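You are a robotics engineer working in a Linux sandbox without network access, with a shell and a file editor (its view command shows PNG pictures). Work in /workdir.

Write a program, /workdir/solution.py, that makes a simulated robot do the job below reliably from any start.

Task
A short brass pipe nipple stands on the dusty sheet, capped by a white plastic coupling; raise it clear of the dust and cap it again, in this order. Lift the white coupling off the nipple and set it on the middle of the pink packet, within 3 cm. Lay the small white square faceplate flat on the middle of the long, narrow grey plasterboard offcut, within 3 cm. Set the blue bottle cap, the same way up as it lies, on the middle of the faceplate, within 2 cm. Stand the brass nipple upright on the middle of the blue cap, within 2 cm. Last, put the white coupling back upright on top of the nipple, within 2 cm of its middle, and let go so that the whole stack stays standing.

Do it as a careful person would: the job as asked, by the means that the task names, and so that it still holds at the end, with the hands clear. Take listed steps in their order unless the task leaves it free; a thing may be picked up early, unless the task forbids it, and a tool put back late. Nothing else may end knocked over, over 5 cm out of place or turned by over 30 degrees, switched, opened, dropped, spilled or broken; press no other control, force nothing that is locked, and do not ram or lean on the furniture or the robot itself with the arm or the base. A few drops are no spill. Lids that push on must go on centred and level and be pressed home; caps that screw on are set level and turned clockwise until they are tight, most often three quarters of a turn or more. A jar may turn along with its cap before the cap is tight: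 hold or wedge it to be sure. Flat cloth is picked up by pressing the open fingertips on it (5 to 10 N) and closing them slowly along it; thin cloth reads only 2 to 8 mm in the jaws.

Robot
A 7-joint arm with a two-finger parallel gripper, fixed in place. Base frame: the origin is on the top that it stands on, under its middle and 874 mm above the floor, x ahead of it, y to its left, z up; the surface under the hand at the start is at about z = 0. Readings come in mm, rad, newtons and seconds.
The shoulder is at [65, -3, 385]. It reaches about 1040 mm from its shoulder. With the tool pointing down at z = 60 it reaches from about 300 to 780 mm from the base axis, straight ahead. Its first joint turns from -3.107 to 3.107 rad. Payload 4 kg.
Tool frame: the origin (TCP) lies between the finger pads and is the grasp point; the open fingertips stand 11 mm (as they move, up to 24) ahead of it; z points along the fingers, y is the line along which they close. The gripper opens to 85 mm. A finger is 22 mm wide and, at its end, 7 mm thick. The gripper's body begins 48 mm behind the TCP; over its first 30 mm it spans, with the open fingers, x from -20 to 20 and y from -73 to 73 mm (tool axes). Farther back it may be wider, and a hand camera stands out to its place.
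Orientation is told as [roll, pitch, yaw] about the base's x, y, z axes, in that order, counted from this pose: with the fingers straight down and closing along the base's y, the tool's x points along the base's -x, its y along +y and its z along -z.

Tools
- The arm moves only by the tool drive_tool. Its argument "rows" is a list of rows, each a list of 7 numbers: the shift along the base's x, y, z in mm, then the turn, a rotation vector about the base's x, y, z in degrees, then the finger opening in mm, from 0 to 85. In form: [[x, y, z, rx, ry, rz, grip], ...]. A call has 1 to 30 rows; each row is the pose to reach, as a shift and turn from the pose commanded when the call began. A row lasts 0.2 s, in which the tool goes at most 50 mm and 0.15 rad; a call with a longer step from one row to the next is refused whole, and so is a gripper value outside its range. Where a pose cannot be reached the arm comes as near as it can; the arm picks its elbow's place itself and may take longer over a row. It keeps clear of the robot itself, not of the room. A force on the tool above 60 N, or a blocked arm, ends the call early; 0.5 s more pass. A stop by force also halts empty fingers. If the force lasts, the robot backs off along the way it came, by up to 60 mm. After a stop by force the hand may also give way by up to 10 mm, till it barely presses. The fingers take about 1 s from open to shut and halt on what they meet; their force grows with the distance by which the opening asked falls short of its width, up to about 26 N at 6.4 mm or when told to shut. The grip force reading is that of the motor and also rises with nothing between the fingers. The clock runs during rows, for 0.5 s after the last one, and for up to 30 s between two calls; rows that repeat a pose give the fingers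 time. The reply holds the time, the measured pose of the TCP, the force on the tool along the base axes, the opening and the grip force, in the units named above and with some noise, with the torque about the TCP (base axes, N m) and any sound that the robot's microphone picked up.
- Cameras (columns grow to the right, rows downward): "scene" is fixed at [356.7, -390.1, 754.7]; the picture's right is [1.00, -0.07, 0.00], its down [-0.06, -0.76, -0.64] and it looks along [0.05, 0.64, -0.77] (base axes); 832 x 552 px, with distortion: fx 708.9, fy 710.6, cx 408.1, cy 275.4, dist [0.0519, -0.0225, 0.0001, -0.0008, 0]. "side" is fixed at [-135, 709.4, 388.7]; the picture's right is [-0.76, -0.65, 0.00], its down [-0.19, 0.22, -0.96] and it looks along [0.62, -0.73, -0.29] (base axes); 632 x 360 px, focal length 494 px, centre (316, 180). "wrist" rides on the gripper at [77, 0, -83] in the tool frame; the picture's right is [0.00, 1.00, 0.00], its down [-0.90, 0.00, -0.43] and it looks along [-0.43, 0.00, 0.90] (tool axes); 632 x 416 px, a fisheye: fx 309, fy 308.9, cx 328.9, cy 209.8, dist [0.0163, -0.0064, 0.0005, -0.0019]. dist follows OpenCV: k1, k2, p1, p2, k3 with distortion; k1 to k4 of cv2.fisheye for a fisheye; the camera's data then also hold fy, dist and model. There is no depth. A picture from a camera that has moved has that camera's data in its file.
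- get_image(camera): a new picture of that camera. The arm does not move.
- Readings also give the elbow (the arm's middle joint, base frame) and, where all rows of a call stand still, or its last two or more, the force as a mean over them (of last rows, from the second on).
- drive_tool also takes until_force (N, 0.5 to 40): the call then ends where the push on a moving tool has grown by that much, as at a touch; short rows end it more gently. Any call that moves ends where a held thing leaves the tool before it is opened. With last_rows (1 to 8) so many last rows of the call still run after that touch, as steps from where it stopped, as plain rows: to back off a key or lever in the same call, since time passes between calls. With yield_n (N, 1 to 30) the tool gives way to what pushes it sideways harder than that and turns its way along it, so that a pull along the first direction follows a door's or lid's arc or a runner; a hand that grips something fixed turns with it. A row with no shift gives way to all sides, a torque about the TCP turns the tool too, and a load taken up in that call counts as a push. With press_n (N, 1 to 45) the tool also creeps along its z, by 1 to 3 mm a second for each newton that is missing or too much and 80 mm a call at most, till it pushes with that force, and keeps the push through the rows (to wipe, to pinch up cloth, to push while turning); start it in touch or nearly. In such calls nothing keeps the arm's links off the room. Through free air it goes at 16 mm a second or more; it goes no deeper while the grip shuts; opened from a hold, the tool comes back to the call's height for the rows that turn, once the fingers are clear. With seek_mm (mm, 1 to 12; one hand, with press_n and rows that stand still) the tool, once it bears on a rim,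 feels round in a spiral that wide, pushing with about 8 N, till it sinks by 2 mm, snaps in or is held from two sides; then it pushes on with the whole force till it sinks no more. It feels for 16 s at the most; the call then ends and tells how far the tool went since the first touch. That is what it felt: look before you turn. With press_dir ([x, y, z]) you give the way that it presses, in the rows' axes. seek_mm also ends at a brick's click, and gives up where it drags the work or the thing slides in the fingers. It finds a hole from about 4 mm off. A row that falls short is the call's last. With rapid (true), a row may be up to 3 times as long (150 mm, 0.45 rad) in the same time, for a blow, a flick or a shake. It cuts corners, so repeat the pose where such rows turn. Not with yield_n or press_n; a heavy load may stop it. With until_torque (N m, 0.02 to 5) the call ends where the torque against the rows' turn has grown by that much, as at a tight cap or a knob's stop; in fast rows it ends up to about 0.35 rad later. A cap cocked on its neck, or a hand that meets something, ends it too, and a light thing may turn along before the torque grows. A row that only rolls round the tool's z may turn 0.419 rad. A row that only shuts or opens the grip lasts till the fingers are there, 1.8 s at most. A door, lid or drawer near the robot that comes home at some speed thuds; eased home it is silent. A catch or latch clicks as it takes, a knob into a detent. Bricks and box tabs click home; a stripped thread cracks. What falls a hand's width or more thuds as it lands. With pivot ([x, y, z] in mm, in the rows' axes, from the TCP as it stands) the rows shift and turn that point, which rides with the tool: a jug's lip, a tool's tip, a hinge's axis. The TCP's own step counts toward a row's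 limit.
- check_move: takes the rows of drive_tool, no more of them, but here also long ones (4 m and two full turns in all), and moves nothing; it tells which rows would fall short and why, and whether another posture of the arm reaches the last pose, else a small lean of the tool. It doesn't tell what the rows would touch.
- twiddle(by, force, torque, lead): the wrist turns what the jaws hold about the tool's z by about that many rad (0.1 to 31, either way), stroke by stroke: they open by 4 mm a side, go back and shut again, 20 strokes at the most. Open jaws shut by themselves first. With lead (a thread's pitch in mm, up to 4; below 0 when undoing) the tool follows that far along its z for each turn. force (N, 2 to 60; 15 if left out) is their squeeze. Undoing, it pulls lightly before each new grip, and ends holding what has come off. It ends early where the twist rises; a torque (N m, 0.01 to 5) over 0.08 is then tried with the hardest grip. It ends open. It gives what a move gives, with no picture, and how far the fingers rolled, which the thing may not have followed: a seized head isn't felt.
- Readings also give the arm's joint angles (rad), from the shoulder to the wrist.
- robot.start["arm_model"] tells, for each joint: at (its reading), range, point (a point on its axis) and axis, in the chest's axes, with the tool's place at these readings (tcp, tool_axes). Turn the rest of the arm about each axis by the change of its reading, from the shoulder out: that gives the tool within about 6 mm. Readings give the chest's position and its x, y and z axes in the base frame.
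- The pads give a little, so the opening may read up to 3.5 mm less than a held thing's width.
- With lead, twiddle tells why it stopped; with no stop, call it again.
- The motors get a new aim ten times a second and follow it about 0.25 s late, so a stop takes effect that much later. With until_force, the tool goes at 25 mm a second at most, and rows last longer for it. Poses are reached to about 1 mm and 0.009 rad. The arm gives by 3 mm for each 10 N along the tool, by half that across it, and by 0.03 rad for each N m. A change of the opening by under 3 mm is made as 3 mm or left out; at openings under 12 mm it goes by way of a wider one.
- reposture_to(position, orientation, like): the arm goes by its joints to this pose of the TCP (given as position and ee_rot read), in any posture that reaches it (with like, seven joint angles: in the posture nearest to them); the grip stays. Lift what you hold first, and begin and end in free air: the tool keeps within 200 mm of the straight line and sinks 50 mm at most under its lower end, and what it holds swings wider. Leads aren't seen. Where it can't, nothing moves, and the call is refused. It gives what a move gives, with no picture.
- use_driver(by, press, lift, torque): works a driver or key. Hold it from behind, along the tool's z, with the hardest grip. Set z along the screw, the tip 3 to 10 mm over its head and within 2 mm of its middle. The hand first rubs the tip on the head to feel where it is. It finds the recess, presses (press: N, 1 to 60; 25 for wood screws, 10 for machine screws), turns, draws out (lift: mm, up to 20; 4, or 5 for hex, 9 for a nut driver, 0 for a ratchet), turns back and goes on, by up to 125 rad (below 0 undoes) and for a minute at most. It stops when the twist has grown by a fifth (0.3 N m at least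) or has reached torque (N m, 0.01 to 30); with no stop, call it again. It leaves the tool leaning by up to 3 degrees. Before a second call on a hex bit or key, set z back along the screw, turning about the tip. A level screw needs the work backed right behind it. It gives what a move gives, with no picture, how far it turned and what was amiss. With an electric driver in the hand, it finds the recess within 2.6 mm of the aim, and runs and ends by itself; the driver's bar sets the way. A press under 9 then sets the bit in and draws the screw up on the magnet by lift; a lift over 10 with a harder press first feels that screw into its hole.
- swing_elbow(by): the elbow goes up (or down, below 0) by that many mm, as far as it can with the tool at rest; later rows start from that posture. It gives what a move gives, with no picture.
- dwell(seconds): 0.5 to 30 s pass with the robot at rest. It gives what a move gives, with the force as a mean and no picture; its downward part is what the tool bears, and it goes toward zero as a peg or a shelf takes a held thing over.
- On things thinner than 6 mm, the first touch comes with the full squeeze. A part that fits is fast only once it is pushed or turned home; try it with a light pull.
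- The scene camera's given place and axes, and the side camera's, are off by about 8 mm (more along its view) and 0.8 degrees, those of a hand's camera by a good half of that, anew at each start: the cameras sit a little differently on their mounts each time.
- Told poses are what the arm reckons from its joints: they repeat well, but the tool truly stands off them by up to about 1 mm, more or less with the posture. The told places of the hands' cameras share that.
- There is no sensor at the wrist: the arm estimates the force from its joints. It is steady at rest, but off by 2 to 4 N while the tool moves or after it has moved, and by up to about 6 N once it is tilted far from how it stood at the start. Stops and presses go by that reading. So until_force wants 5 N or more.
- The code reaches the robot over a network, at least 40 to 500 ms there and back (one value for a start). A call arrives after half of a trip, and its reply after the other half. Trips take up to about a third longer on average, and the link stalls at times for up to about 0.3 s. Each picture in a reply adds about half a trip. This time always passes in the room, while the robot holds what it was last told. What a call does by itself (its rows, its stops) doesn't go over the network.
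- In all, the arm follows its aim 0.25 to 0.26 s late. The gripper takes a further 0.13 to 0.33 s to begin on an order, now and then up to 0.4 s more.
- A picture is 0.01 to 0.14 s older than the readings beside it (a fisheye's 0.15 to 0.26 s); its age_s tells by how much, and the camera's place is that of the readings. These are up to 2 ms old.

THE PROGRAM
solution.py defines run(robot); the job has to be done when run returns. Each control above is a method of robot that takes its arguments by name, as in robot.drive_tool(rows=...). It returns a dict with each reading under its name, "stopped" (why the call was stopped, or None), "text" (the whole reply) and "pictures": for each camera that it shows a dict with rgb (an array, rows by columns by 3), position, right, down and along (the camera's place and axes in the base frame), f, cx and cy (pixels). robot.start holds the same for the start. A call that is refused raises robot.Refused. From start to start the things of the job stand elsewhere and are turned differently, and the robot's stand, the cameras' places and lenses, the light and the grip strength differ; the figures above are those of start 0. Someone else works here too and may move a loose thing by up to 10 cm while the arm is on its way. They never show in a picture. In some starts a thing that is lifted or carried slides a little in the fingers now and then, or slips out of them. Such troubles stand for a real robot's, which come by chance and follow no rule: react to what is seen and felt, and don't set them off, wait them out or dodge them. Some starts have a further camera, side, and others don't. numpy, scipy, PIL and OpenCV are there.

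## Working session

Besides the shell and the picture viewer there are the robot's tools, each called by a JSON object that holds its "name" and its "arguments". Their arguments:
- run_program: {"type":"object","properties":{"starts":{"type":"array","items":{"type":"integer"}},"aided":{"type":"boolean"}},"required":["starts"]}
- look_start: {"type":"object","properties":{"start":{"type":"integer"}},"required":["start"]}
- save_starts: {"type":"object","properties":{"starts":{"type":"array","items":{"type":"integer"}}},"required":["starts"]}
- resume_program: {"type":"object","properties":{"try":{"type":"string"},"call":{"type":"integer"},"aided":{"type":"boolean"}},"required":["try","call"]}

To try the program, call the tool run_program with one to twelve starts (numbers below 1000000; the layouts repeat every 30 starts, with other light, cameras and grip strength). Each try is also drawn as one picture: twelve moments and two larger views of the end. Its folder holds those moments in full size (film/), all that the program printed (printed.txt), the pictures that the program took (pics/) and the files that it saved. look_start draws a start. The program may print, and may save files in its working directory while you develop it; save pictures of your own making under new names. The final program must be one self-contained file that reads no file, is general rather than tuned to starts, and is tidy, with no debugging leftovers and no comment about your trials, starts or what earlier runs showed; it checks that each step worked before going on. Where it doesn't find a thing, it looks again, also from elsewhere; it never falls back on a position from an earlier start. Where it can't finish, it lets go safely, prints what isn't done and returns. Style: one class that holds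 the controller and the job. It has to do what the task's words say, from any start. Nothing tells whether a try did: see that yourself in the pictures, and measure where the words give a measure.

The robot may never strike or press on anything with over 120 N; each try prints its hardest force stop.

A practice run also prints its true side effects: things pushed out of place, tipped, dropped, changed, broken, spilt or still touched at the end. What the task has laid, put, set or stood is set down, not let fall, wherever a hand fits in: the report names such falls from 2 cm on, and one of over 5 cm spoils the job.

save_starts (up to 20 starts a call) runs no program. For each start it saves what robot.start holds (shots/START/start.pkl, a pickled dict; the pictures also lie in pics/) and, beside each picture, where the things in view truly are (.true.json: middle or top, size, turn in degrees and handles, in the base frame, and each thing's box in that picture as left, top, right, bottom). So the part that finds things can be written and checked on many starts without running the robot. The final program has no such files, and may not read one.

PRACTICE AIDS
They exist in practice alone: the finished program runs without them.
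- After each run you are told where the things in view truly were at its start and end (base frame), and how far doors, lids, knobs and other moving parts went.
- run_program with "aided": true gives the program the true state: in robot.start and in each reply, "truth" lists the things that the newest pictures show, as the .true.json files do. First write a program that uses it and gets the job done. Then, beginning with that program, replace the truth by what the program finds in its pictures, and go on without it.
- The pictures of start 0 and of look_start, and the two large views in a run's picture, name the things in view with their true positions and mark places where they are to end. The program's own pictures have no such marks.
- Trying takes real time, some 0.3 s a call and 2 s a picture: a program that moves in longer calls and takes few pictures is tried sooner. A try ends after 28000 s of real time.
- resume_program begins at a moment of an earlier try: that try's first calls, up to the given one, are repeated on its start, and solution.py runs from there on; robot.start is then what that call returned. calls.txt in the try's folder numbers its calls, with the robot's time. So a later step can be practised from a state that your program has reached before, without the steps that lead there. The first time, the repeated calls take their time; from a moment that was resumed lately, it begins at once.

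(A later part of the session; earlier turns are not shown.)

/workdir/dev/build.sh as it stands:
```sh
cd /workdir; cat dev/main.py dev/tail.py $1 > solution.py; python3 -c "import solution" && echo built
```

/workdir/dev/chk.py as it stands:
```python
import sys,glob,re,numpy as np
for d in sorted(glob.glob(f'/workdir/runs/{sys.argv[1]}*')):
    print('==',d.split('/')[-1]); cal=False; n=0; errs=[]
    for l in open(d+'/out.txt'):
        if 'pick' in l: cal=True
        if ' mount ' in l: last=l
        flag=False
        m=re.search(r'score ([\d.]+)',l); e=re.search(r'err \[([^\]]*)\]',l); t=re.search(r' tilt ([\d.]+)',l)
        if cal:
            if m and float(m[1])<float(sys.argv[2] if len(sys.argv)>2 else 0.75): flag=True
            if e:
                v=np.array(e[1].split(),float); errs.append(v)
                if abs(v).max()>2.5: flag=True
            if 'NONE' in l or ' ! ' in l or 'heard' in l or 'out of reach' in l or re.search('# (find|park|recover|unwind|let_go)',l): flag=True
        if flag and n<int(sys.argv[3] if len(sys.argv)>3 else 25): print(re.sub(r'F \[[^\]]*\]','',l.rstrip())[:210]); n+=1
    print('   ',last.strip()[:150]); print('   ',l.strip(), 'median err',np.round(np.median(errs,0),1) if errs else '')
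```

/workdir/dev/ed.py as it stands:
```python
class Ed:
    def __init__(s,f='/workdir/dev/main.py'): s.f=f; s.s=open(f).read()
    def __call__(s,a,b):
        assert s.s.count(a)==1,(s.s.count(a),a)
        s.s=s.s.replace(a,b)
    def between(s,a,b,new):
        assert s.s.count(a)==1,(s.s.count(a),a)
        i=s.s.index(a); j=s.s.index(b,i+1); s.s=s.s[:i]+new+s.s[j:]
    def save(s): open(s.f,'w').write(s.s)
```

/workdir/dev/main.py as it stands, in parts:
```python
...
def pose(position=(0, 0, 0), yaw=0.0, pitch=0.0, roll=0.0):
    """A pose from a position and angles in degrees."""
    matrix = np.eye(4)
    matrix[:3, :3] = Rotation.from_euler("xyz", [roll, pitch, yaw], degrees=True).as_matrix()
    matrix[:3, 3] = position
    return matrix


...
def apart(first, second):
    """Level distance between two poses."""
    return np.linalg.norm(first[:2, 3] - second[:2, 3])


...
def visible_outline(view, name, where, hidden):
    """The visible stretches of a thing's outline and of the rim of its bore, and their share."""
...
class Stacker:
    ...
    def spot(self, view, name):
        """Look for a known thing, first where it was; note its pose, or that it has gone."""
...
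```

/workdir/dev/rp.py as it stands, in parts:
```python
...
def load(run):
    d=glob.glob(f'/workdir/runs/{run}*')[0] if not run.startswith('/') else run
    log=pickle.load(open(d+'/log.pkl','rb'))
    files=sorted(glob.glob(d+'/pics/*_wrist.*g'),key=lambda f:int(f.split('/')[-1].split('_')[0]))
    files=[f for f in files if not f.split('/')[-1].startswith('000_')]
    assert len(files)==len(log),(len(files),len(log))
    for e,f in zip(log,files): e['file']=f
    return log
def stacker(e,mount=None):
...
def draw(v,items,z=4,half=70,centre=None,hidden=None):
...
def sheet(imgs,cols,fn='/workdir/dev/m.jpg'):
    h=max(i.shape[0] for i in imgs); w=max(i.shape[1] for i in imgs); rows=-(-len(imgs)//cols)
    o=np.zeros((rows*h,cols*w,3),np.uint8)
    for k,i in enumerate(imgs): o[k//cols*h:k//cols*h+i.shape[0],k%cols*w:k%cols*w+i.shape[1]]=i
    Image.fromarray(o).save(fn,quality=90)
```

```bash
cd /workdir; grep -n -B14 -A8 "Refused" runs/014_start24/out.txt | sed 's/F \[[^]]*\]//' | cut -c1-200 | head -60; python3 dev/chk.py 014 0.7 14
```

```text
43-  78.3    spot 14 coupling [750.2 219.9 44.0] yaw 0.0 tilt 0 score 0.98 vis 1.00 err [0.2 -0.1 0.0] ttilt 0 0.0s
44-  81.6   drive 12 [-0.0 -0.0 -41.9 0.0 0.0 0.0] -> [749.3 220.2 52.7] [-0.1 4.2 -164.8]  op 50.4 q [-0.16 0.61 0.18 1.12 -0.10] 
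45-  81.6  look 15
46-  81.6    spot 15 coupling [750.5 219.8 44.0] yaw 0.3 tilt 0 score 0.86 vis 1.00 err [0.5 -0.2 0.0] ttilt 0 0.0s
47-  84.1   drive 3 [0.0 0.0 0.0 0.0 0.0 0.0] -> [749.5 220.2 53.1] [-0.1 4.2 -164.8]  op 31.9 q [-0.16 0.61 0.18 1.12 -0.10] 
48-  86.6   drive 9 [0.0 0.0 31.0 0.0 0.0 0.0] -> [749.6 220.0 84.0] [-0.1 4.2 -164.8]  op 31.9 q [-0.16 0.61 0.17 1.16 -0.10] 
49-  86.6  look 16
50-  86.6    hold 16 coupling [-0.56 0.18 -8.67] tilt 4.2 score 0.87 err [0.8 0.1 0.4] ttilt 1
51-  86.6 # place packet 15
52-  86.6 # approach packet
53-  86.6 ! STAGED SLIP coupling 0.5 0
54-  90.6   drive 15 [-135.4 -71.2 -40.4 -0.1 -0.0 2.6] -> [614.1 149.0 43.2] [-0.1 4.1 -162.7]  op 31.9 q [-0.17 1.45 0.25 0.59 -0.15] 
55-  94.0   drive 3 [0.0 0.0 15.0 0.0 0.0 0.0] -> [614.2 149.4 58.7] [-0.1 4.1 -162.3]  op 31.9 q [-0.18 1.46 0.25 0.62 -0.14] 
56-  94.0   drive 24 [-45.2 -161.7 8.9 -0.1 -0.1 3.0] -> [614.2 149.4 58.7] [-0.1 4.1 -162.3]  op 31.9 q [-0.18 1.46 0.25 0.62 -0.14] 
57:  94.0 ! approach Refused('row 1 steps farther than a row can; nothing moved')
58:  94.0 ! place Refused('row 1 steps farther than a row can; nothing moved')
59-  94.0 # recover 1
60-  94.0 # park
61-  96.0   drive 6 [-0.0 0.1 0.0 -0.1 -0.1 -2.6] -> [614.3 149.3 58.8] [0.2 4.0 -165.1]  op 31.9 q [-0.16 1.45 0.24 0.62 -0.18] 
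62-  98.5   drive 28 [-0.0 -0.0 -40.0 0.0 0.0 0.0] -> [614.2 149.1 50.0] [0.2 4.0 -165.1]  op 31.9 q [-0.15 1.45 0.24 0.61 -0.18] stopped in row 9: the force on the tool changed by as much as was aske
63-  98.5 # release
64- 100.3   drive 3 [0.0 0.0 0.0 0.0 0.0 0.0] -> [614.3 149.2 49.9] [0.2 4.0 -165.1]  op 50.1 q [-0.15 1.45 0.24 0.61 -0.18] 
65- 103.2   drive 11 [0.0 0.0 73.0 0.0 0.0 0.0] -> [614.2 149.5 123.0] [0.2 4.2 -165.1]  op 50.1 q [-0.18 1.45 0.22 0.74 -0.16] 
66- 103.2  look 17
== 014_start1
  57.5    hold 11 coupling [-0.58 0.19 -8.59] tilt 4.1 score 0.57 err [0.9 0.2 -0.0] ttilt 0
  59.9    hold 12 coupling [-0.77 0.21 -8.33] tilt 4.1 score 0.57 err [0.8 0.0 0.2] ttilt 0
  88.8 ! STAGED SLIP faceplate 0.8 0
  95.3 ! approach RuntimeError('the faceplate slipped out of the fingers')
  95.3 ! place RuntimeError('the faceplate slipped out of the fingers')
  95.3 # recover 1
 101.0 # find faceplate
 147.2 ! reach_for False
 162.1 ! STAGED SLIP cap 0.7 20
 172.5 ! approach RuntimeError('the cap slipped out of the fingers')
 172.5 ! place RuntimeError('the cap slipped out of the fingers')
 172.5 # recover 1
 177.9 # find cap
    29.9 mount [-79.37 3.79 79.95] [0.45 0.08 0.04] 0f:0.16 0c:0.11 1f:0.21 1o:0.33 1c:0.20 2f:0.26 2o:0.37 2c:0.17 3f:0.20 3o:0.26 4f:0.23 4o:0.31 4c:0.1
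    291.6 real 1433 cpu 9 median err [ 0.4 -0.5  0. ]
== 014_start10
 192.3 ! STAGED SLIP coupling 1 0
 202.8 ! approach RuntimeError('the coupling slipped out of the fingers')
 202.8 ! place RuntimeError('the coupling slipped out of the fingers')
 202.8 # recover 1
 206.5 # find coupling
 242.2    hold 51 coupling [-0.69 -0.01 -27.83] tilt 25.1 score 0.67 err [1.2 0.6 0.6] ttilt 180
    29.7 mount [-79.62 -2.95 78.99] [0.04 -0.05 0.37] 0f:0.31 0o:0.20 0c:0.12 1f:0.23 1o:0.23 1c:0.15 2f:0.24 2o:0.43 3f:0.32 4f:0.25 4o:0.38 5f:0.28 5o:0
    251.1 real 1229 cpu 8 median err [0.5 0.3 0. ]
== 014_start24
  86.6 ! STAGED SLIP coupling 0.5 0
  94.0 ! approach Refused('row 1 steps farther than a row can; nothing moved')
  94.0 ! place Refused('row 1 steps farther than a row can; nothing moved')
  94.0 # recover 1
  94.0 # park
 107.0    spot 18 offcut [375.2 122.4 6.3] yaw 0.1 tilt 0 score 0.80 vis 1.00 err [-9.8 0.4 0.3] ttilt 0 0.0s
 162.2    spot 31 offcut [375.0 121.8 6.3] yaw 0.2 tilt 0 score 0.47 vis 0.42 err [-10.0 -0.2 0.3] ttilt 0 0.1s
    65.9 mount [-79.38 3.15 81.93] [-0.02 -0.10 -0.09] 6f:0.26 6o:0.26 6c:0.13 7o:0.21 7c:0.10 8f:0.20 9f:0.19 9o:0.61 10f:0.20 11f:0.21 11o:0.23 12f:0.32
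    290.5 real 1318 cpu 10 median err [ 0.3 -0.1  0. ]
== 014_start25
  93.3    hold 19 coupling [0.66 0.07 -9.71] tilt 3.8 score 0.66 err [0.3 -0.0 -0.0] ttilt 0
 184.3 ! STAGED SLIP nipple 1 0
 195.7 ! approach RuntimeError('the nipple slipped out of the fingers')
 195.7 ! place RuntimeError('the nipple slipped out of the fingers')
 195.7 # recover 1
 200.3 # find nipple
    59.9 mount [-82.78 -1.49 90.62] [0.06 -0.02 -0.26] 6f:0.42 6o:0.53 6c:0.22 7f:0.30 7o:0.47 7c:0.13 8f:0.15 9f:0.29 10f:0.18 10c:0.18 11f:0.29 11o:0.15
    274.7 real 1262 cpu 9 median err [0.3 0.  0. ]
== 014_start26
  52.5 ! STAGED SLIP coupling 0.3 25
  62.2 ! approach RuntimeError('the coupling slipped out of the fingers')
  62.2 ! place RuntimeError('the coupling slipped out of the fingers')
  62.2 # recover 1
  68.4 # find coupling
    30.9 mount [-79.15 -1.91 83.92] [-0.41 -0.20 0.11] 0f:0.21 0c:0.13 1f:0.18 1o:0.28 1c:0.17 2f:0.17 2o:0.32 2c:0.29 3f:0.23 3o:0.27 4f:0.22 4c:0.18 5f:
    261.7 real 1241 cpu 8 median err [-0.8 -0.2  0. ]
== 014_start27
  72.8    hold 13 coupling [1.23 0.05 -9.71] tilt 4.0 score 0.65 err [-0.5 0.2 0.3] ttilt 0
 136.6 ! STAGED SLIP cap 1 0
 145.4 ! approach RuntimeError('the cap slipped out of the fingers')
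 145.4 ! place RuntimeError('the cap slipped out of the fingers')
 145.4 # recover 1
 151.2 # find cap
 248.5 ! STAGED SLIP coupling 0.5 0
 256.3 ! approach RuntimeError('the coupling slipped out of the fingers')
 256.3 ! place RuntimeError('the coupling slipped out of the fingers')
 256.3 # recover 1
 262.3 # find coupling
    33.7 mount [-76.37 -5.22 77.72] [0.20 0.13 -0.16] 0f:0.25 0c:0.11 1f:0.30 1o:0.28 1c:0.16 2f:0.16 2c:0.16 3f:0.16 4f:0.19 4o:0.17 4c:0.29 5f:0.24 6f:0
    313.0 real 1565 cpu 9 median err [-0.6 -0.3  0. ]
== 014_start28
  94.7 ! STAGED SLIP faceplate 1 0
 101.6 ! approach RuntimeError('the faceplate slipped out of the fingers')
 101.6 ! place RuntimeError('the faceplate slipped out of the fingers')
 101.6 # recover 1
 107.2    spot 19 offcut [339.4 101.3 6.2] yaw 22.9 tilt 0 score 0.67 vis 1.00 err [0.4 0.3 0.2] ttilt 0 0.1s
 107.2 # find faceplate
    31.7 mount [-75.27 -1.26 76.41] [0.56 -0.41 0.55] 0f:0.41 0o:0.36 1f:0.30 1o:0.26 1c:0.13 2f:0.22 3f:0.20 4f:0.30 4o:0.14 5f:0.16 5o:0.21 6f:0.22 6o:0
    268.9 real 1278 cpu 9 median err [ 0.4 -0.1  0. ]
== 014_start29
 179.5 ! STAGED SLIP nipple 0.5 30
 189.1 ! approach RuntimeError('the nipple slipped out of the fingers')
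 189.1 ! place RuntimeError('the nipple slipped out of the fingers')
 189.1 # recover 1
 194.7 # find nipple
 237.6    hold 49 nipple [-0.28 -0.31 -17.47] tilt 55.1 score 0.69 err [-0.4 0.6 -1.0] ttilt 106
 237.6 # park
    63.1 mount [-77.42 1.11 83.25] [-0.29 -0.05 0.22] 6f:0.47 6c:0.17 7f:0.36 7o:0.73 7c:0.25 8f:0.25 8o:0.59 9f:0.26 9c:0.15 10f:0.19 11f:0.24 11o:0.22 1
    326.7 real 1617 cpu 17 median err [-0.1  0.   0. ]
```

```bash
cd /workdir; grep "offcut" runs/014_start24/out.txt | cut -c1-170; cd dev; python3 - <<'E'
from rp import *
L=load('014_start24'); ims=[]
for n in (6,7,18,31):
    s,v=stacker(L[n],mount=L[18]['mount']); w=M.pose((375.2,122.4,6.25),0.1); t=M.pose((385,122,6.25),0)
    ims.append(draw(v,[('offcut',t),('offcut',w)],z=2,half=190))
sheet(ims,2)
E
```

```text
 107.0    spot 18 offcut [375.2 122.4 6.3] yaw 0.1 tilt 0 score 0.80 vis 1.00 err [-9.8 0.4 0.3] ttilt 0 0.0s
 156.4 # place offcut 15
 156.4 # approach offcut
 162.2    spot 31 offcut [375.0 121.8 6.3] yaw 0.2 tilt 0 score 0.47 vis 0.42 err [-10.0 -0.2 0.3] ttilt 0 0.1s
 164.3    spot 32 offcut [384.8 121.9 6.3] yaw 0.3 tilt 0 score 1.00 vis 0.45 err [-0.2 -0.1 0.3] ttilt 0 0.0s
 164.3 # approach offcut
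 167.6    spot 33 offcut [385.1 121.8 6.3] yaw 0.2 tilt 0 score 0.99 vis 0.41 err [0.1 -0.2 0.3] ttilt 0 0.0s
 169.6    spot 34 offcut [385.2 121.7 6.3] yaw 0.2 tilt 0 score 0.99 vis 0.56 err [0.2 -0.3 0.3] ttilt 0 0.0s
 177.8    spot 36 offcut [385.1 122.0 6.3] yaw 0.1 tilt 0 score 1.00 vis 0.61 err [0.1 -0.0 0.3] ttilt 0 0.0s
 290.5    spot 61 offcut [385.0 122.3 6.3] yaw 0.1 tilt 0 score 1.00 vis 0.56 err [-0.0 0.3 0.3] ttilt 0 0.0s
```

View /workdir/dev/m.jpg

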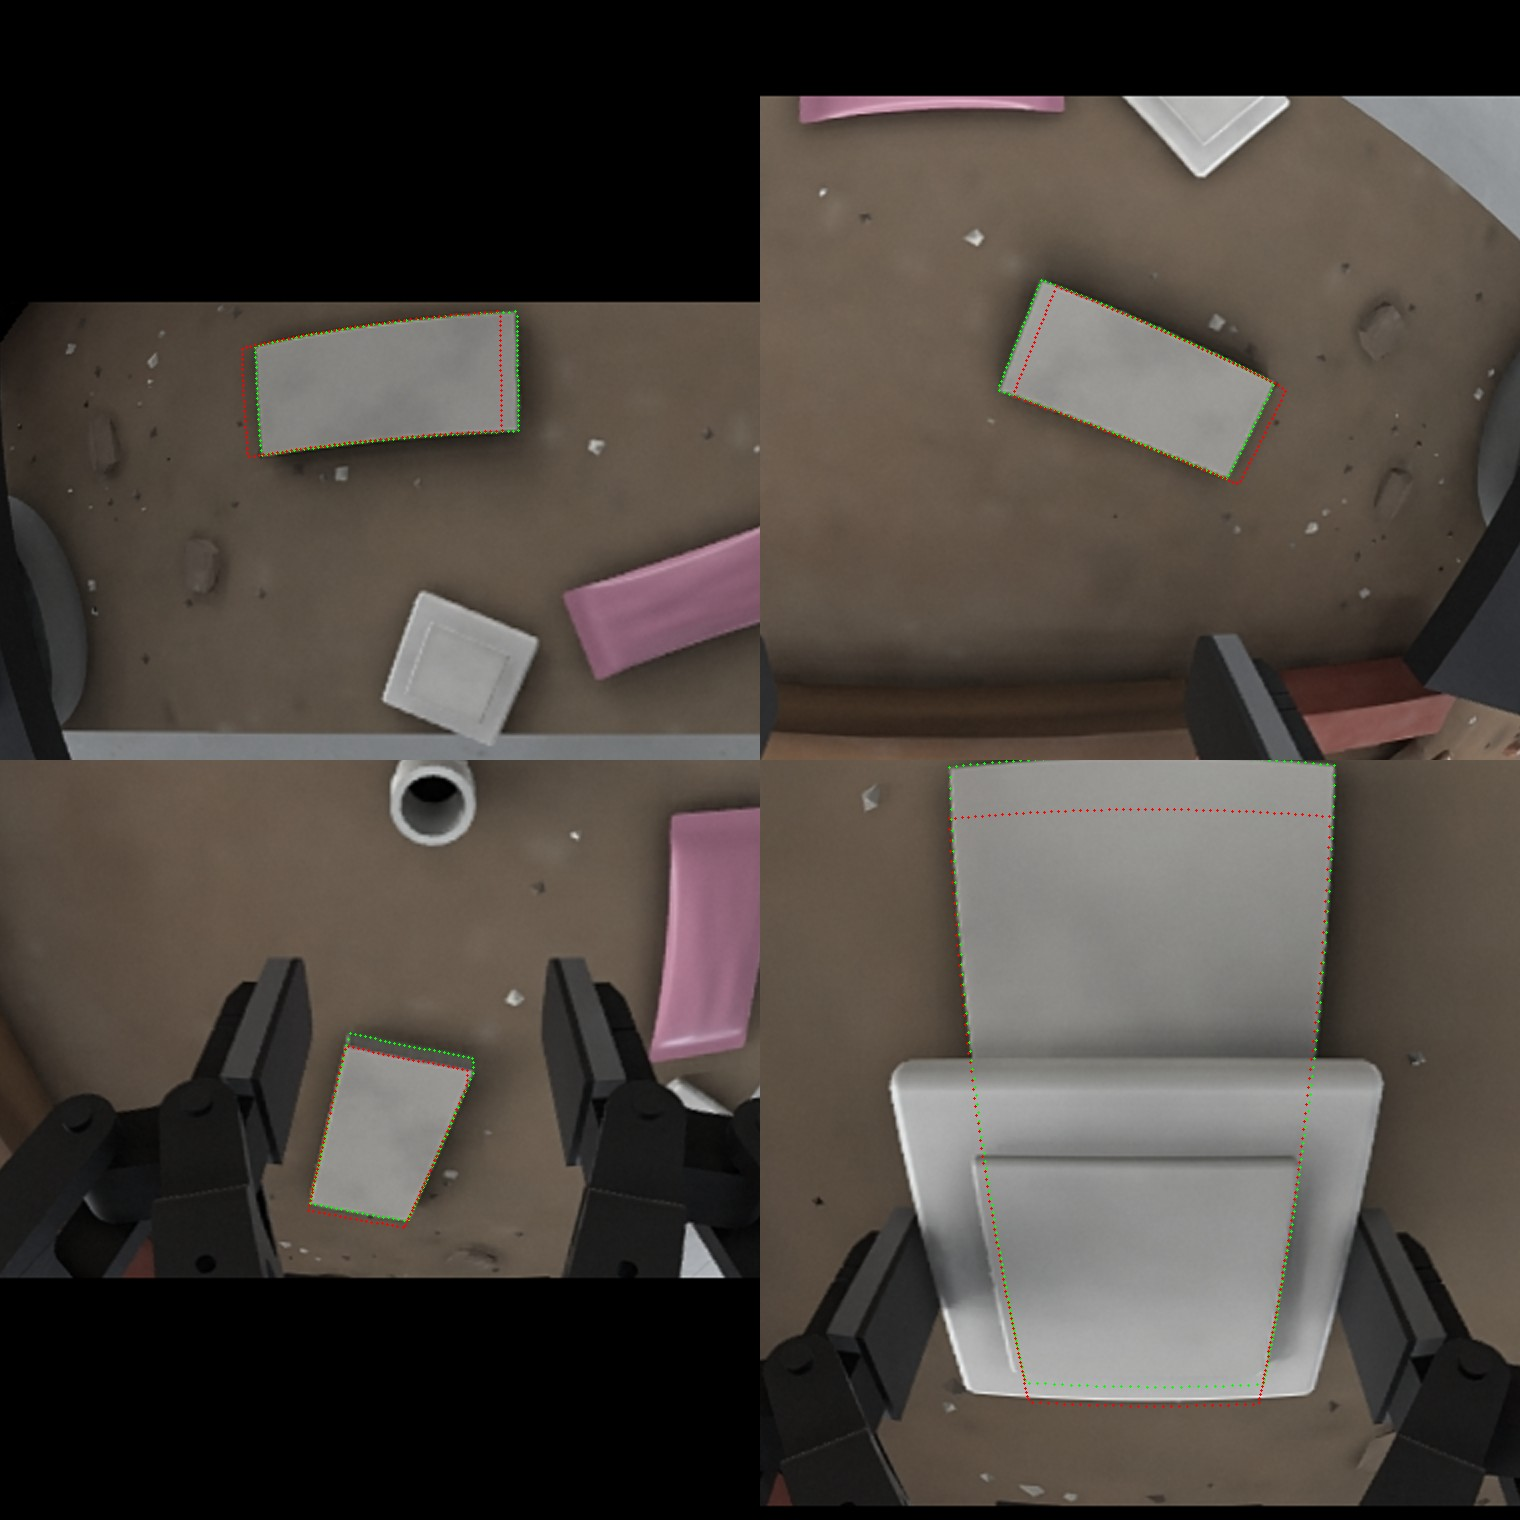

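```bash
cd /workdir/dev; python3 - <<'E'
from ed import Ed
e=Ed()
e('''        for name in sorted(self.things, key=lambda name: -self.things[name][2, 3]):
            hidden = self.hidden(view, name, self.things[name][2, 3])
            if visible_outline(view, name, self.things[name], hidden)[1] > 0.45:
                self.spot(view, name)
''','''        for name in sorted(self.things, key=lambda name: -self.things[name][2, 3]):
            known = self.things[name]
            visible = visible_outline(view, name, known, self.hidden(view, name, known[2, 3]))[1]
            if visible > 0.45 and apart(known, pose(position)) < 150:
                self.spot(view, name)
''')
e.save()
E
awk 'length>100' main.py; sh build.sh
```

```text
built
```

{"name": "run_program", "arguments": {"starts": [150,151,152,153,154,155,156,157,158,159,160,174]}}

```text
start 150: the program ran to its end; ended at 218 s after 129 calls; force stops 0; side effects: none; picture: runs/015_start150/film.png
truly, at the start (base frame, mm): white pipe coupling middle [750.0, 220.0, 44.0], turned 180.0 degrees; wall plug packet middle [638.0, 8.0, 10.0], turned -45.0 degrees; blank faceplate middle [365.0, 26.0, 5.0], turned 109.0 degrees; plasterboard offcut middle [326.0, 142.0, 6.0], turned -169.0 degrees; bottle cap middle [668.0, 186.0, 9.0], turned -163.0 degrees; brass nipple middle [750.0, 220.0, 20.0], turned 180.0 degrees
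truly, at the end (base frame, mm): white pipe coupling middle [327.0, 144.0, 84.0], turned -124.0 degrees; wall plug packet middle [638.0, 8.0, 10.0], turned -45.0 degrees; blank faceplate middle [327.0, 143.0, 17.0], turned 101.0 degrees; plasterboard offcut middle [326.0, 142.0, 6.0], turned -169.0 degrees; bottle cap middle [328.0, 144.0, 30.0], turned -151.0 degrees; brass nipple middle [327.0, 144.0, 59.0], turned 161.0 degrees; plaster flake middle [240.0, 19.0, 3.0], turned -113.0 degrees; plaster flake middle [160.0, 120.0, 3.0], turned -71.0 degrees; red-tipped batten middle [400.0, 412.0, 29.0], turned -159.0 degrees
Done: the stack stands, with the coupling back on the nipple.

start 151: the program ran to its end; ended at 210 s after 138 calls; force stops 0; side effects: none; picture: runs/015_start151/film.png
truly, at the start (base frame, mm): white pipe coupling middle [750.0, 220.0, 44.0], turned 180.0 degrees; wall plug packet middle [643.0, -28.0, 10.0], turned 173.0 degrees; blank faceplate middle [444.0, 68.0, 5.0], turned -57.0 degrees; plasterboard offcut middle [480.0, 220.0, 6.0], turned 180.0 degrees; bottle cap middle [650.0, 98.0, 9.0], turned 176.0 degrees; brass nipple middle [750.0, 220.0, 20.0], turned 180.0 degrees; red-tipped batten middle [400.0, 412.0, 29.0], turned -159.0 degrees; black pipe socket middle [124.0, 545.0, 29.0], turned 180.0 degrees; black waste pipe middle [423.0, 697.0, 36.0], turned 180.0 degrees
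truly, at the end (base frame, mm): white pipe coupling middle [480.0, 218.0, 84.0], turned -77.0 degrees; wall plug packet middle [643.0, -28.0, 10.0], turned 173.0 degrees; blank faceplate middle [481.0, 220.0, 17.0], turned -90.0 degrees; plasterboard offcut middle [480.0, 220.0, 6.0], turned 180.0 degrees; bottle cap middle [481.0, 220.0, 30.0], turned 179.0 degrees; brass nipple middle [480.0, 219.0, 59.0], turned -152.0 degrees; red-tipped batten middle [400.0, 412.0, 29.0], turned -159.0 degrees; plaster flake middle [240.0, 19.0, 3.0], turned -113.0 degrees; plaster flake middle [160.0, 120.0, 3.0], turned -71.0 degrees
Done: the stack stands, with the coupling back on the nipple.

start 152: the program ran to its end; ended at 248 s after 128 calls; force stops 0; side effects: none; picture: runs/015_start152/film.png
truly, at the start (base frame, mm): white pipe coupling middle [750.0, 220.0, 44.0], turned 180.0 degrees; wall plug packet middle [637.0, 83.0, 10.0], turned -166.0 degrees; blank faceplate middle [444.0, 24.0, 5.0], turned 29.0 degrees; plasterboard offcut middle [480.0, 220.0, 6.0], turned 180.0 degrees; bottle cap middle [511.0, 123.0, 9.0], turned -123.0 degrees; brass nipple middle [750.0, 220.0, 20.0], turned 180.0 degrees; red-tipped batten middle [400.0, 412.0, 29.0], turned -159.0 degrees
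truly, at the end (base frame, mm): white pipe coupling middle [482.0, 220.0, 84.0], turned 104.0 degrees; wall plug packet middle [637.0, 83.0, 10.0], turned -166.0 degrees; blank faceplate middle [482.0, 220.0, 17.0], turned -1.0 degrees; plasterboard offcut middle [480.0, 220.0, 6.0], turned 180.0 degrees; bottle cap middle [483.0, 221.0, 30.0], turned -138.0 degrees; brass nipple middle [482.0, 221.0, 59.0], turned -151.0 degrees; red-tipped batten middle [400.0, 412.0, 29.0], turned -159.0 degrees; plaster flake middle [240.0, 19.0, 3.0], turned -113.0 degrees; plaster flake middle [160.0, 120.0, 3.0], turned -71.0 degrees
Done: the stack stands, with the coupling back on the nipple.

start 153: the program ran to its end; ended at 224 s after 132 calls; force stops 0; side effects: none; picture: runs/015_start153/film.png
truly, at the start (base frame, mm): white pipe coupling middle [750.0, 220.0, 44.0], turned 180.0 degrees; wall plug packet middle [576.0, -47.0, 10.0], turned -4.0 degrees; blank faceplate middle [454.0, 23.0, 5.0], turned -107.0 degrees; plasterboard offcut middle [385.0, 138.0, 6.0], turned -178.0 degrees; bottle cap middle [592.0, 145.0, 9.0], turned -121.0 degrees; brass nipple middle [750.0, 220.0, 20.0], turned 180.0 degrees; red-tipped batten middle [400.0, 413.0, 29.0], turned -159.0 degrees; plaster flake middle [240.0, 19.0, 3.0], turned -113.0 degrees
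truly, at the end (base frame, mm): white pipe coupling middle [386.0, 139.0, 84.0], turned 93.0 degrees; wall plug packet middle [576.0, -47.0, 10.0], turned -4.0 degrees; blank faceplate middle [386.0, 138.0, 17.0], turned -178.0 degrees; plasterboard offcut middle [385.0, 138.0, 6.0], turned -178.0 degrees; bottle cap middle [387.0, 139.0, 30.0], turned -118.0 degrees; brass nipple middle [387.0, 139.0, 59.0], turned -163.0 degrees; plaster flake middle [240.0, 19.0, 3.0], turned -113.0 degrees; plaster flake middle [160.0, 120.0, 3.0], turned -71.0 degrees; red-tipped batten middle [400.0, 413.0, 29.0], turned -159.0 degrees
Done: the stack stands, with the coupling back on the nipple.

start 154: the program ran to its end; ended at 232 s after 132 calls; force stops 0; side effects: none; picture: runs/015_start154/film.png
truly, at the start (base frame, mm): white pipe coupling middle [750.0, 220.0, 44.0], turned 180.0 degrees; wall plug packet middle [506.0, -51.0, 10.0], turned -35.0 degrees; blank faceplate middle [367.0, 8.0, 5.0], turned 83.0 degrees; plasterboard offcut middle [480.0, 220.0, 6.0], turned 180.0 degrees; bottle cap middle [633.0, 188.0, 9.0], turned -106.0 degrees; brass nipple middle [750.0, 220.0, 20.0], turned 180.0 degrees
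truly, at the end (base frame, mm): white pipe coupling middle [481.0, 222.0, 84.0], turned -105.0 degrees; wall plug packet middle [506.0, -51.0, 10.0], turned -35.0 degrees; blank faceplate middle [481.0, 221.0, 17.0], turned 90.0 degrees; plasterboard offcut middle [480.0, 220.0, 6.0], turned 180.0 degrees; bottle cap middle [482.0, 221.0, 30.0], turned -92.0 degrees; brass nipple middle [482.0, 222.0, 59.0], turned -149.0 degrees; red-tipped batten middle [400.0, 412.0, 29.0], turned -159.0 degrees; plaster flake middle [240.0, 19.0, 3.0], turned -113.0 degrees; plaster flake middle [160.0, 120.0, 3.0], turned -71.0 degrees
truly, parts that move: moisture meter switch turns from 0 (shut) to 90 (open) degrees: 0 at the start, 0 to 0 on the way, 0 at the end; far right hatch screw slides from 0 (shut) to 16 (open) mm: 0 at the start, 0 to 0 on the way, 0 at the end
Done: the stack stands, with the coupling back on the nipple.

start 155: the program ran to its end; ended at 209 s after 126 calls; force stops 0; side effects: none; picture: runs/015_start155/film.png
truly, at the start (base frame, mm): white pipe coupling middle [750.0, 220.0, 44.0], turned 180.0 degrees; wall plug packet middle [585.0, -37.0, 10.0], turned -139.0 degrees; blank faceplate middle [391.0, -41.0, 5.0], turned 81.0 degrees; plasterboard offcut middle [439.0, 149.0, 6.0], turned 18.0 degrees; bottle cap middle [683.0, 190.0, 9.0], turned -73.0 degrees; brass nipple middle [750.0, 220.0, 20.0], turned 180.0 degrees; red-tipped batten middle [400.0, 412.0, 29.0], turned -159.0 degrees; plaster flake middle [160.0, 120.0, 3.0], turned -71.0 degrees; plaster flake middle [240.0, 19.0, 3.0], turned -113.0 degrees; black pipe socket middle [124.0, 545.0, 29.0], turned 180.0 degrees
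truly, at the end (base frame, mm): white pipe coupling middle [441.0, 150.0, 84.0], turned 138.0 degrees; wall plug packet middle [585.0, -37.0, 10.0], turned -139.0 degrees; blank faceplate middle [440.0, 149.0, 17.0], turned 19.0 degrees; plasterboard offcut middle [439.0, 149.0, 6.0], turned 18.0 degrees; bottle cap middle [441.0, 150.0, 30.0], turned -70.0 degrees; brass nipple middle [442.0, 150.0, 59.0], turned -161.0 degrees; plaster flake middle [240.0, 19.0, 3.0], turned -113.0 degrees; red-tipped batten middle [400.0, 412.0, 29.0], turned -159.0 degrees; plaster flake middle [160.0, 120.0, 3.0], turned -71.0 degrees
Done: the stack stands, with the coupling back on the nipple.

start 156: the program ran to its end; ended at 223 s after 129 calls; force stops 0; side effects: none; picture: runs/015_start156/film.png
truly, at the start (base frame, mm): white pipe coupling middle [750.0, 220.0, 44.0], turned 180.0 degrees; wall plug packet middle [511.0, 12.0, 10.0], turned 162.0 degrees; blank faceplate middle [395.0, 117.0, 5.0], turned 102.0 degrees; plasterboard offcut middle [480.0, 220.0, 6.0], turned 180.0 degrees; bottle cap middle [604.0, 143.0, 9.0], turned 145.0 degrees; brass nipple middle [750.0, 220.0, 20.0], turned 180.0 degrees
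truly, at the end (base frame, mm): white pipe coupling middle [482.0, 222.0, 84.0], turned -91.0 degrees; wall plug packet middle [511.0, 12.0, 10.0], turned 162.0 degrees; blank faceplate middle [480.0, 220.0, 17.0], turned 90.0 degrees; plasterboard offcut middle [480.0, 220.0, 6.0], turned 180.0 degrees; bottle cap middle [482.0, 222.0, 30.0], turned 160.0 degrees; brass nipple middle [482.0, 222.0, 59.0], turned -151.0 degrees; red-tipped batten middle [400.0, 412.0, 29.0], turned -159.0 degrees; plaster flake middle [240.0, 19.0, 3.0], turned -113.0 degrees; plaster flake middle [160.0, 120.0, 3.0], turned -71.0 degrees
truly, parts that move: moisture meter switch turns from 0 (shut) to 90 (open) degrees: 0 at the start, 0 to 0 on the way, 0 at the end
Done: the stack stands, with the coupling back on the nipple.

start 157: the program ran to its end; ended at 210 s after 130 calls; force stops 0; side effects: none; picture: runs/015_start157/film.png
truly, at the start (base frame, mm): white pipe coupling middle [750.0, 220.0, 44.0], turned 180.0 degrees; wall plug packet middle [649.0, -29.0, 10.0], turned -95.0 degrees; blank faceplate middle [427.0, -19.0, 5.0], turned 171.0 degrees; plasterboard offcut middle [480.0, 220.0, 6.0], turned 180.0 degrees; bottle cap middle [567.0, 127.0, 9.0], turned -57.0 degrees; brass nipple middle [750.0, 220.0, 20.0], turned 180.0 degrees
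truly, at the end (base frame, mm): white pipe coupling middle [482.0, 220.0, 84.0], turned -165.0 degrees; wall plug packet middle [649.0, -29.0, 10.0], turned -95.0 degrees; blank faceplate middle [481.0, 220.0, 17.0], turned 180.0 degrees; plasterboard offcut middle [480.0, 220.0, 6.0], turned -180.0 degrees; bottle cap middle [481.0, 221.0, 30.0], turned -43.0 degrees; brass nipple middle [481.0, 220.0, 59.0], turned -150.0 degrees; red-tipped batten middle [400.0, 413.0, 29.0], turned -159.0 degrees; plaster flake middle [240.0, 19.0, 3.0], turned -113.0 degrees; plaster flake middle [160.0, 120.0, 3.0], turned -71.0 degrees
Done: the stack stands, with the coupling back on the nipple.

start 158: the program ran to its end; ended at 250 s after 128 calls; force stops 0; side effects: none; picture: runs/015_start158/film.png
truly, at the start (base frame, mm): white pipe coupling middle [750.0, 220.0, 44.0], turned 180.0 degrees; wall plug packet middle [618.0, 4.0, 10.0], turned 47.0 degrees; blank faceplate middle [433.0, -30.0, 5.0], turned 169.0 degrees; plasterboard offcut middle [395.0, 83.0, 6.0], turned -3.0 degrees; bottle cap middle [554.0, 186.0, 9.0], turned -134.0 degrees; brass nipple middle [750.0, 220.0, 20.0], turned 180.0 degrees; plaster flake middle [240.0, 19.0, 3.0], turned -113.0 degrees
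truly, at the end (base frame, mm): white pipe coupling middle [396.0, 84.0, 84.0], turned 133.0 degrees; wall plug packet middle [618.0, 4.0, 10.0], turned 47.0 degrees; blank faceplate middle [396.0, 83.0, 17.0], turned 177.0 degrees; plasterboard offcut middle [395.0, 83.0, 6.0], turned -3.0 degrees; bottle cap middle [397.0, 83.0, 30.0], turned -144.0 degrees; brass nipple middle [397.0, 83.0, 59.0], turned -168.0 degrees; plaster flake middle [240.0, 19.0, 3.0], turned -113.0 degrees; plaster flake middle [160.0, 120.0, 3.0], turned -71.0 degrees; red-tipped batten middle [400.0, 412.0, 29.0], turned -159.0 degrees
truly, parts that move: moisture meter switch turns from 0 (shut) to 90 (open) degrees: 0 at the start, 0 to 0 on the way, 0 at the end
Done: the stack stands, with the coupling back on the nipple.

start 159: the program ran to its end; ended at 206 s after 138 calls; force stops 0; side effects: none; picture: runs/015_start159/film.png
truly, at the start (base frame, mm): white pipe coupling middle [750.0, 220.0, 44.0], turned 180.0 degrees; wall plug packet middle [575.0, -38.0, 10.0], turned -152.0 degrees; blank faceplate middle [399.0, -52.0, 5.0], turned 9.0 degrees; plasterboard offcut middle [474.0, 153.0, 6.0], turned 174.0 degrees; bottle cap middle [638.0, 134.0, 9.0], turned -122.0 degrees; brass nipple middle [750.0, 220.0, 20.0], turned 180.0 degrees; red-tipped batten middle [400.0, 412.0, 29.0], turned -159.0 degrees; black pipe socket middle [124.0, 545.0, 29.0], turned 180.0 degrees; black waste pipe middle [423.0, 697.0, 36.0], turned 180.0 degrees; plaster flake middle [160.0, 120.0, 3.0], turned -71.0 degrees
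truly, at the end (base frame, mm): white pipe coupling middle [475.0, 154.0, 84.0], turned 130.0 degrees; wall plug packet middle [575.0, -38.0, 10.0], turned -152.0 degrees; blank faceplate middle [475.0, 153.0, 17.0], turned -6.0 degrees; plasterboard offcut middle [474.0, 153.0, 6.0], turned 174.0 degrees; bottle cap middle [476.0, 154.0, 30.0], turned -113.0 degrees; brass nipple middle [475.0, 154.0, 59.0], turned -156.0 degrees; red-tipped batten middle [400.0, 412.0, 29.0], turned -159.0 degrees; plaster flake middle [240.0, 19.0, 3.0], turned -113.0 degrees; plaster flake middle [160.0, 120.0, 3.0], turned -71.0 degrees
Done: the stack stands, with the coupling back on the nipple.

start 160: the program ran to its end; ended at 213 s after 133 calls; force stops 0; side effects: none; picture: runs/015_start160/film.png
truly, at the start (base frame, mm): white pipe coupling middle [750.0, 220.0, 44.0], turned 180.0 degrees; wall plug packet middle [601.0, 12.0, 10.0], turned -145.0 degrees; blank faceplate middle [418.0, -44.0, 5.0], turned -4.0 degrees; plasterboard offcut middle [356.0, 101.0, 6.0], turned -45.0 degrees; bottle cap middle [669.0, 168.0, 9.0], turned 107.0 degrees; brass nipple middle [750.0, 220.0, 20.0], turned 180.0 degrees
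truly, at the end (base frame, mm): white pipe coupling middle [356.0, 99.0, 84.0], turned 121.0 degrees; wall plug packet middle [601.0, 12.0, 10.0], turned -145.0 degrees; blank faceplate middle [357.0, 101.0, 17.0], turned 46.0 degrees; plasterboard offcut middle [356.0, 101.0, 6.0], turned -45.0 degrees; bottle cap middle [357.0, 101.0, 30.0], turned 121.0 degrees; brass nipple middle [356.0, 100.0, 59.0], turned 166.0 degrees; plaster flake middle [240.0, 19.0, 3.0], turned -113.0 degrees; plaster flake middle [160.0, 120.0, 3.0], turned -71.0 degrees; red-tipped batten middle [400.0, 412.0, 29.0], turned -159.0 degrees
Done: the stack stands, with the coupling back on the nipple.

start 174: the program ran to its end; ended at 246 s after 138 calls; force stops 0; side effects: none; picture: runs/015_start174/film.png
truly, at the start (base frame, mm): white pipe coupling middle [750.0, 220.0, 44.0], turned 180.0 degrees; wall plug packet middle [570.0, -12.0, 10.0], turned -69.0 degrees; blank faceplate middle [421.0, -62.0, 5.0], turned 65.0 degrees; plasterboard offcut middle [385.0, 122.0, 6.0], turned -180.0 degrees; bottle cap middle [685.0, 106.0, 9.0], turned -179.0 degrees; brass nipple middle [750.0, 220.0, 20.0], turned 180.0 degrees
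truly, at the end (base frame, mm): white pipe coupling middle [386.0, 123.0, 84.0], turned -164.0 degrees; wall plug packet middle [570.0, -12.0, 10.0], turned -69.0 degrees; blank faceplate middle [386.0, 122.0, 17.0], turned 0.0 degrees; plasterboard offcut middle [385.0, 122.0, 6.0], turned -180.0 degrees; bottle cap middle [386.0, 123.0, 30.0], turned -179.0 degrees; brass nipple middle [386.0, 123.0, 59.0], turned -164.0 degrees; plaster flake middle [240.0, 19.0, 3.0], turned -113.0 degrees; plaster flake middle [160.0, 120.0, 3.0], turned -71.0 degrees; red-tipped batten middle [400.0, 413.0, 29.0], turned -159.0 degrees
Done: the stack stands, with the coupling back on the nipple.
```

```bash
cd /workdir; python3 dev/chk.py 015 0.65 8 | cut -c1-150; grep -h "hold" runs/015_start174/out.txt | cut -c1-110 | head -12; cmp dev/main.py <(head -c $(stat -c %s dev/main.py) solution.py) && echo "solution.py starts with main.py"
```

```text
== 015_start150
    34.5 mount [-72.99 2.57 85.73] [0.54 -0.16 -0.53] 0f:0.80 0o:0.70 1f:0.71 1o:0.60 1c:0.17 2f:0.14 2o:0.46 2c:0.20 3f:0.34 3o:0.31 4f:0.31 4o:0.37 
    217.5 real 1167 cpu 8 median err 
== 015_start151
  54.7    hold 11 coupling [-0.60 -0.03 -8.36] tilt 4.2 score 0.59
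  56.7    hold 12 coupling [-0.71 -0.02 -8.20] tilt 4.2 score 0.59
 107.3 ! reach_for False
    28.1 mount [-75.46 3.64 76.71] [0.53 -0.08 -0.47] 0f:0.21 0c:0.22 1f:0.16 1o:0.28 1c:0.15 2f:0.16 2o:0.35 2c:0.14 3f:0.16 3o:0.23 4f:0.17 4o:0.21 
    210.0 real 1120 cpu 9 median err 
== 015_start152
    33.8 mount [-80.80 -0.37 89.38] [-0.17 -0.07 -0.01] 0f:0.22 0c:0.16 1f:0.19 1o:0.35 1c:0.20 2f:0.22 2o:0.37 2c:0.20 3f:0.20 3o:0.23 3c:0.12 4f:0.1
    246.8 real 1207 cpu 7 median err 
== 015_start153
  75.1 ! reach_for False
    30.4 mount [-75.88 1.68 85.88] [-0.43 -0.36 -0.16] 0f:0.20 0o:0.26 0c:0.25 1f:0.19 1o:0.25 1c:0.16 2f:0.15 2o:0.43 3f:0.23 3c:0.39 4f:0.28 4o:0.28
    223.4 real 1238 cpu 8 median err 
== 015_start154
    31.5 mount [-76.51 -2.12 79.39] [-0.08 -0.19 -0.13] 0f:0.22 1f:0.21 1o:0.35 1c:0.12 2f:0.17 3f:0.20 3o:0.40 4f:0.25 4c:0.24 5f:0.18 6f:0.22
    231.6 real 1171 cpu 8 median err 
== 015_start155
    29.9 mount [-77.08 -3.92 77.11] [0.07 -0.07 -0.25] 0f:0.23 0o:0.61 1f:0.30 1o:0.41 1c:0.14 2f:0.18 2o:0.51 3f:0.32 3o:0.37 4f:0.18 5f:0.24 6f:0.27
    208.4 real 1087 cpu 9 median err 
== 015_start156
    35.5 mount [-82.88 -5.54 82.50] [0.62 -0.31 -0.18] 0f:0.22 0c:0.23 1f:0.29 1o:0.40 1c:0.27 2f:0.25 2o:0.46 2c:0.24 3f:0.28 3o:0.23 4f:0.15 4o:0.22
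    222.9 real 1196 cpu 8 median err 
== 015_start157
    34.4 mount [-83.71 -3.95 87.16] [0.21 -0.02 0.28] 0f:0.23 0c:0.21 1f:0.21 1o:0.26 1c:0.17 2f:0.25 3f:0.21 3o:0.37 3c:0.19 4f:0.31 5f:0.36 6f:0.25
    209.8 real 1078 cpu 8 median err 
== 015_start158
    39.5 mount [-83.04 3.13 82.99] [0.11 -0.18 0.53] 0f:0.31 0o:0.29 1f:0.19 1o:0.23 1c:0.47 2f:0.21 2o:0.53 3f:0.27 3c:0.39 4f:0.15 4o:0.34 5f:0.16 5
    249.5 real 1230 cpu 8 median err 
== 015_start159
  71.1    spot 16 faceplate NONE None 0.1s
  71.1 ! reach_for False
  72.2 # find faceplate
    28.0 mount [-75.66 -4.14 79.96] [-0.03 -0.38 0.29] 0f:0.45 0o:0.38 0c:0.12 1f:0.29 1o:0.26 1c:0.17 2f:0.13 3f:0.22 3o:0.50 4f:0.20 5f:0.19 6f:0.27
    205.7 real 1094 cpu 7 median err 
== 015_start160
    34.7 mount [-77.80 -0.36 87.85] [0.97 -0.28 -0.30] 0f:0.33 0o:0.23 0c:0.18 1f:0.16 1o:0.31 1c:0.20 2f:0.15 2o:0.38 3f:0.23 3o:0.31 4f:0.24 4o:0.23
    213.2 real 1157 cpu 7 median err 
== 015_start174
    37.6 mount [-79.13 -1.31 82.98] [-0.29 -0.07 -0.18] 0f:0.21 0o:0.22 0c:0.13 1o:0.23 1c:0.13 2f:0.18 3f:0.21 3o:0.79 4f:0.17 5f:0.22 5o:0.25 6f:0.2
    245.8 real 1188 cpu 8 median err 
  60.5    hold 10 coupling [-0.47 0.26 -8.70] tilt 4.0 score 0.88 
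  66.7    hold 11 coupling [-0.40 0.27 -8.75] tilt 4.0 score 0.86 
  69.1    hold 12 coupling [-0.40 0.24 -8.74] tilt 4.0 score 0.88 
  74.0    hold 13 coupling [0.27 0.24 -9.30] tilt 4.0 score 0.80 
  99.3    hold 18 faceplate [-0.06 0.34 -8.10] tilt 0.2 score 0.84 
 105.1    hold 19 faceplate [0.02 0.27 -8.17] tilt 0.2 score 0.94 
 107.5    hold 20 faceplate [0.03 0.24 -8.23] tilt 0.2 score 0.97 
 111.9    hold 21 faceplate [0.05 0.26 -8.25] tilt 0.2 score 0.97 
 133.0    hold 26 cap [-0.55 0.17 -14.81] tilt 0.0 score 1.00 
 138.9    hold 27 cap [-0.29 0.15 -15.04] tilt 0.0 score 1.00 
 141.4    hold 28 cap [-0.27 0.18 -15.18] tilt 0.0 score 1.00 
 147.4    hold 29 cap [-0.93 0.27 -14.69] tilt 0.0 score 0.96 
solution.py starts with main.py
```

```bash
cd /workdir; diff dev/main_v3.py dev/main.py | grep '^>' | cut -c3-; python3 -m pyflakes dev/main.py 2>&1 | head
```

```text
NOTHING = Record(score=0.0)
    return max(results, key=lambda result: result.score, default=NOTHING)


def merit(result):
    """How far a find can be trusted: less if much of it is hidden, or if it is not upright."""
    if not result.score:
        return 0.0
    return result.score - 0.3 * (1 - result.match.visible) - 0.08 * (tilt_of(result.pose) > 2)


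def surest(results):
    """The most trustworthy of the finds that fit well enough to act on."""
    return max((result for result in results if result.score > FAIR), key=merit, default=NOTHING)
        self.midline = 0.0          # y in the hand's frame at which the camera sees held things
        self.capped = True          # the coupling has not been lifted yet
        if name == "coupling" and self.capped:
            return levels + [SHAPES["nipple"].half[2] + SHAPES["nipple"].seat]
    def guesses(self, view, name):
        """Where a thing may be: where its colour shows, and on the things it belongs on."""
        shape = SHAPES[name]
        backdrop = [part for other, there in self.things.items() for part in solid(other, there)
                    if name == "coupling" and other in ("faceplate", "offcut")]  # as pale as it is
        ignored = self.hidden(view, name, np.inf) | covered(view, backdrop, 3)
        centre, span = (*view.hand[:2, 3], shape.half[2]), min(1.3 * view.camera[2, 3] + 60, 450)
        return candidates(view, name, ignored, centre, span) + [
            shifted(self.things[base], (SHAPES[base].seat + shape.half[2]) * UP)
            for thing, base, _ in (UNCAP, *STACK) if thing == name and base in self.things]

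        best = likest = NOTHING
        for tilt, guess in product(SHAPES[name].rests, self.guesses(view, name)):
                if result.match.visible > 0.5 and abs((result.pose - where)[2, 3]) < 20:
                        best = surest([best, result])
            if merit(best) > SURE:
        """Look for a known thing, first where it was; note its pose, or that it has gone."""
        known, tracked = self.things[name], self.track(view, name)
        result = tracked or NOTHING
        needed = FAINT if tracked and apart(tracked.pose, known) < 2 else FAIR
            if found.score > result.score + 0.05 and (
                    merit(found) > SURE or apart(found.pose, known) < 25):
        if name == "coupling" and self.capped and foot_of(name, where)[2] > 20:
            self.note("nipple", pose((*where[:2, 3], SHAPES["nipple"].half[2])))
        best = NOTHING
            best = surest([best, self.search(self.look(), name)])
            if merit(best) > SURE:
                break
        if best is NOTHING:
            raise LookupError(f"the {name} is nowhere to be seen")
        self.note(name, best.pose)
        finds, views = {name: NOTHING for name in (*FLAT[::-1], "cap", "coupling")}, []
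            for name in finds:
                finds[name] = surest([finds[name], self.search(views[-1], name)])
                if finds[name] is not NOTHING:
                    self.note(name, finds[name].pose)
            if len(views) > 1 and min(map(merit, finds.values())) > SURE:
        for name in finds:
            best = surest(self.search(view, name) for view in views)
            if merit(best) > 0.7:
                self.note(name, best.pose)
            tcp = (0, -self.midline, fingertip(shape.width) - depth)
            hand = frame @ pose(yaw=turn, pitch=lean) @ pose(tcp)
        self.held = name
        self.in_hand = pose((relative[0, 3], self.midline, relative[2, 3]), pitch=pitch)
        self.capped &= name != "coupling"
        self.midline = np.clip(self.in_hand[1, 3], -2, 2)
            known = self.things[name]
            visible = visible_outline(view, name, known, self.hidden(view, name, known[2, 3]))[1]
            if visible > 0.45 and apart(known, pose(position)) < 150:
python3.13: No module named pyflakes
```

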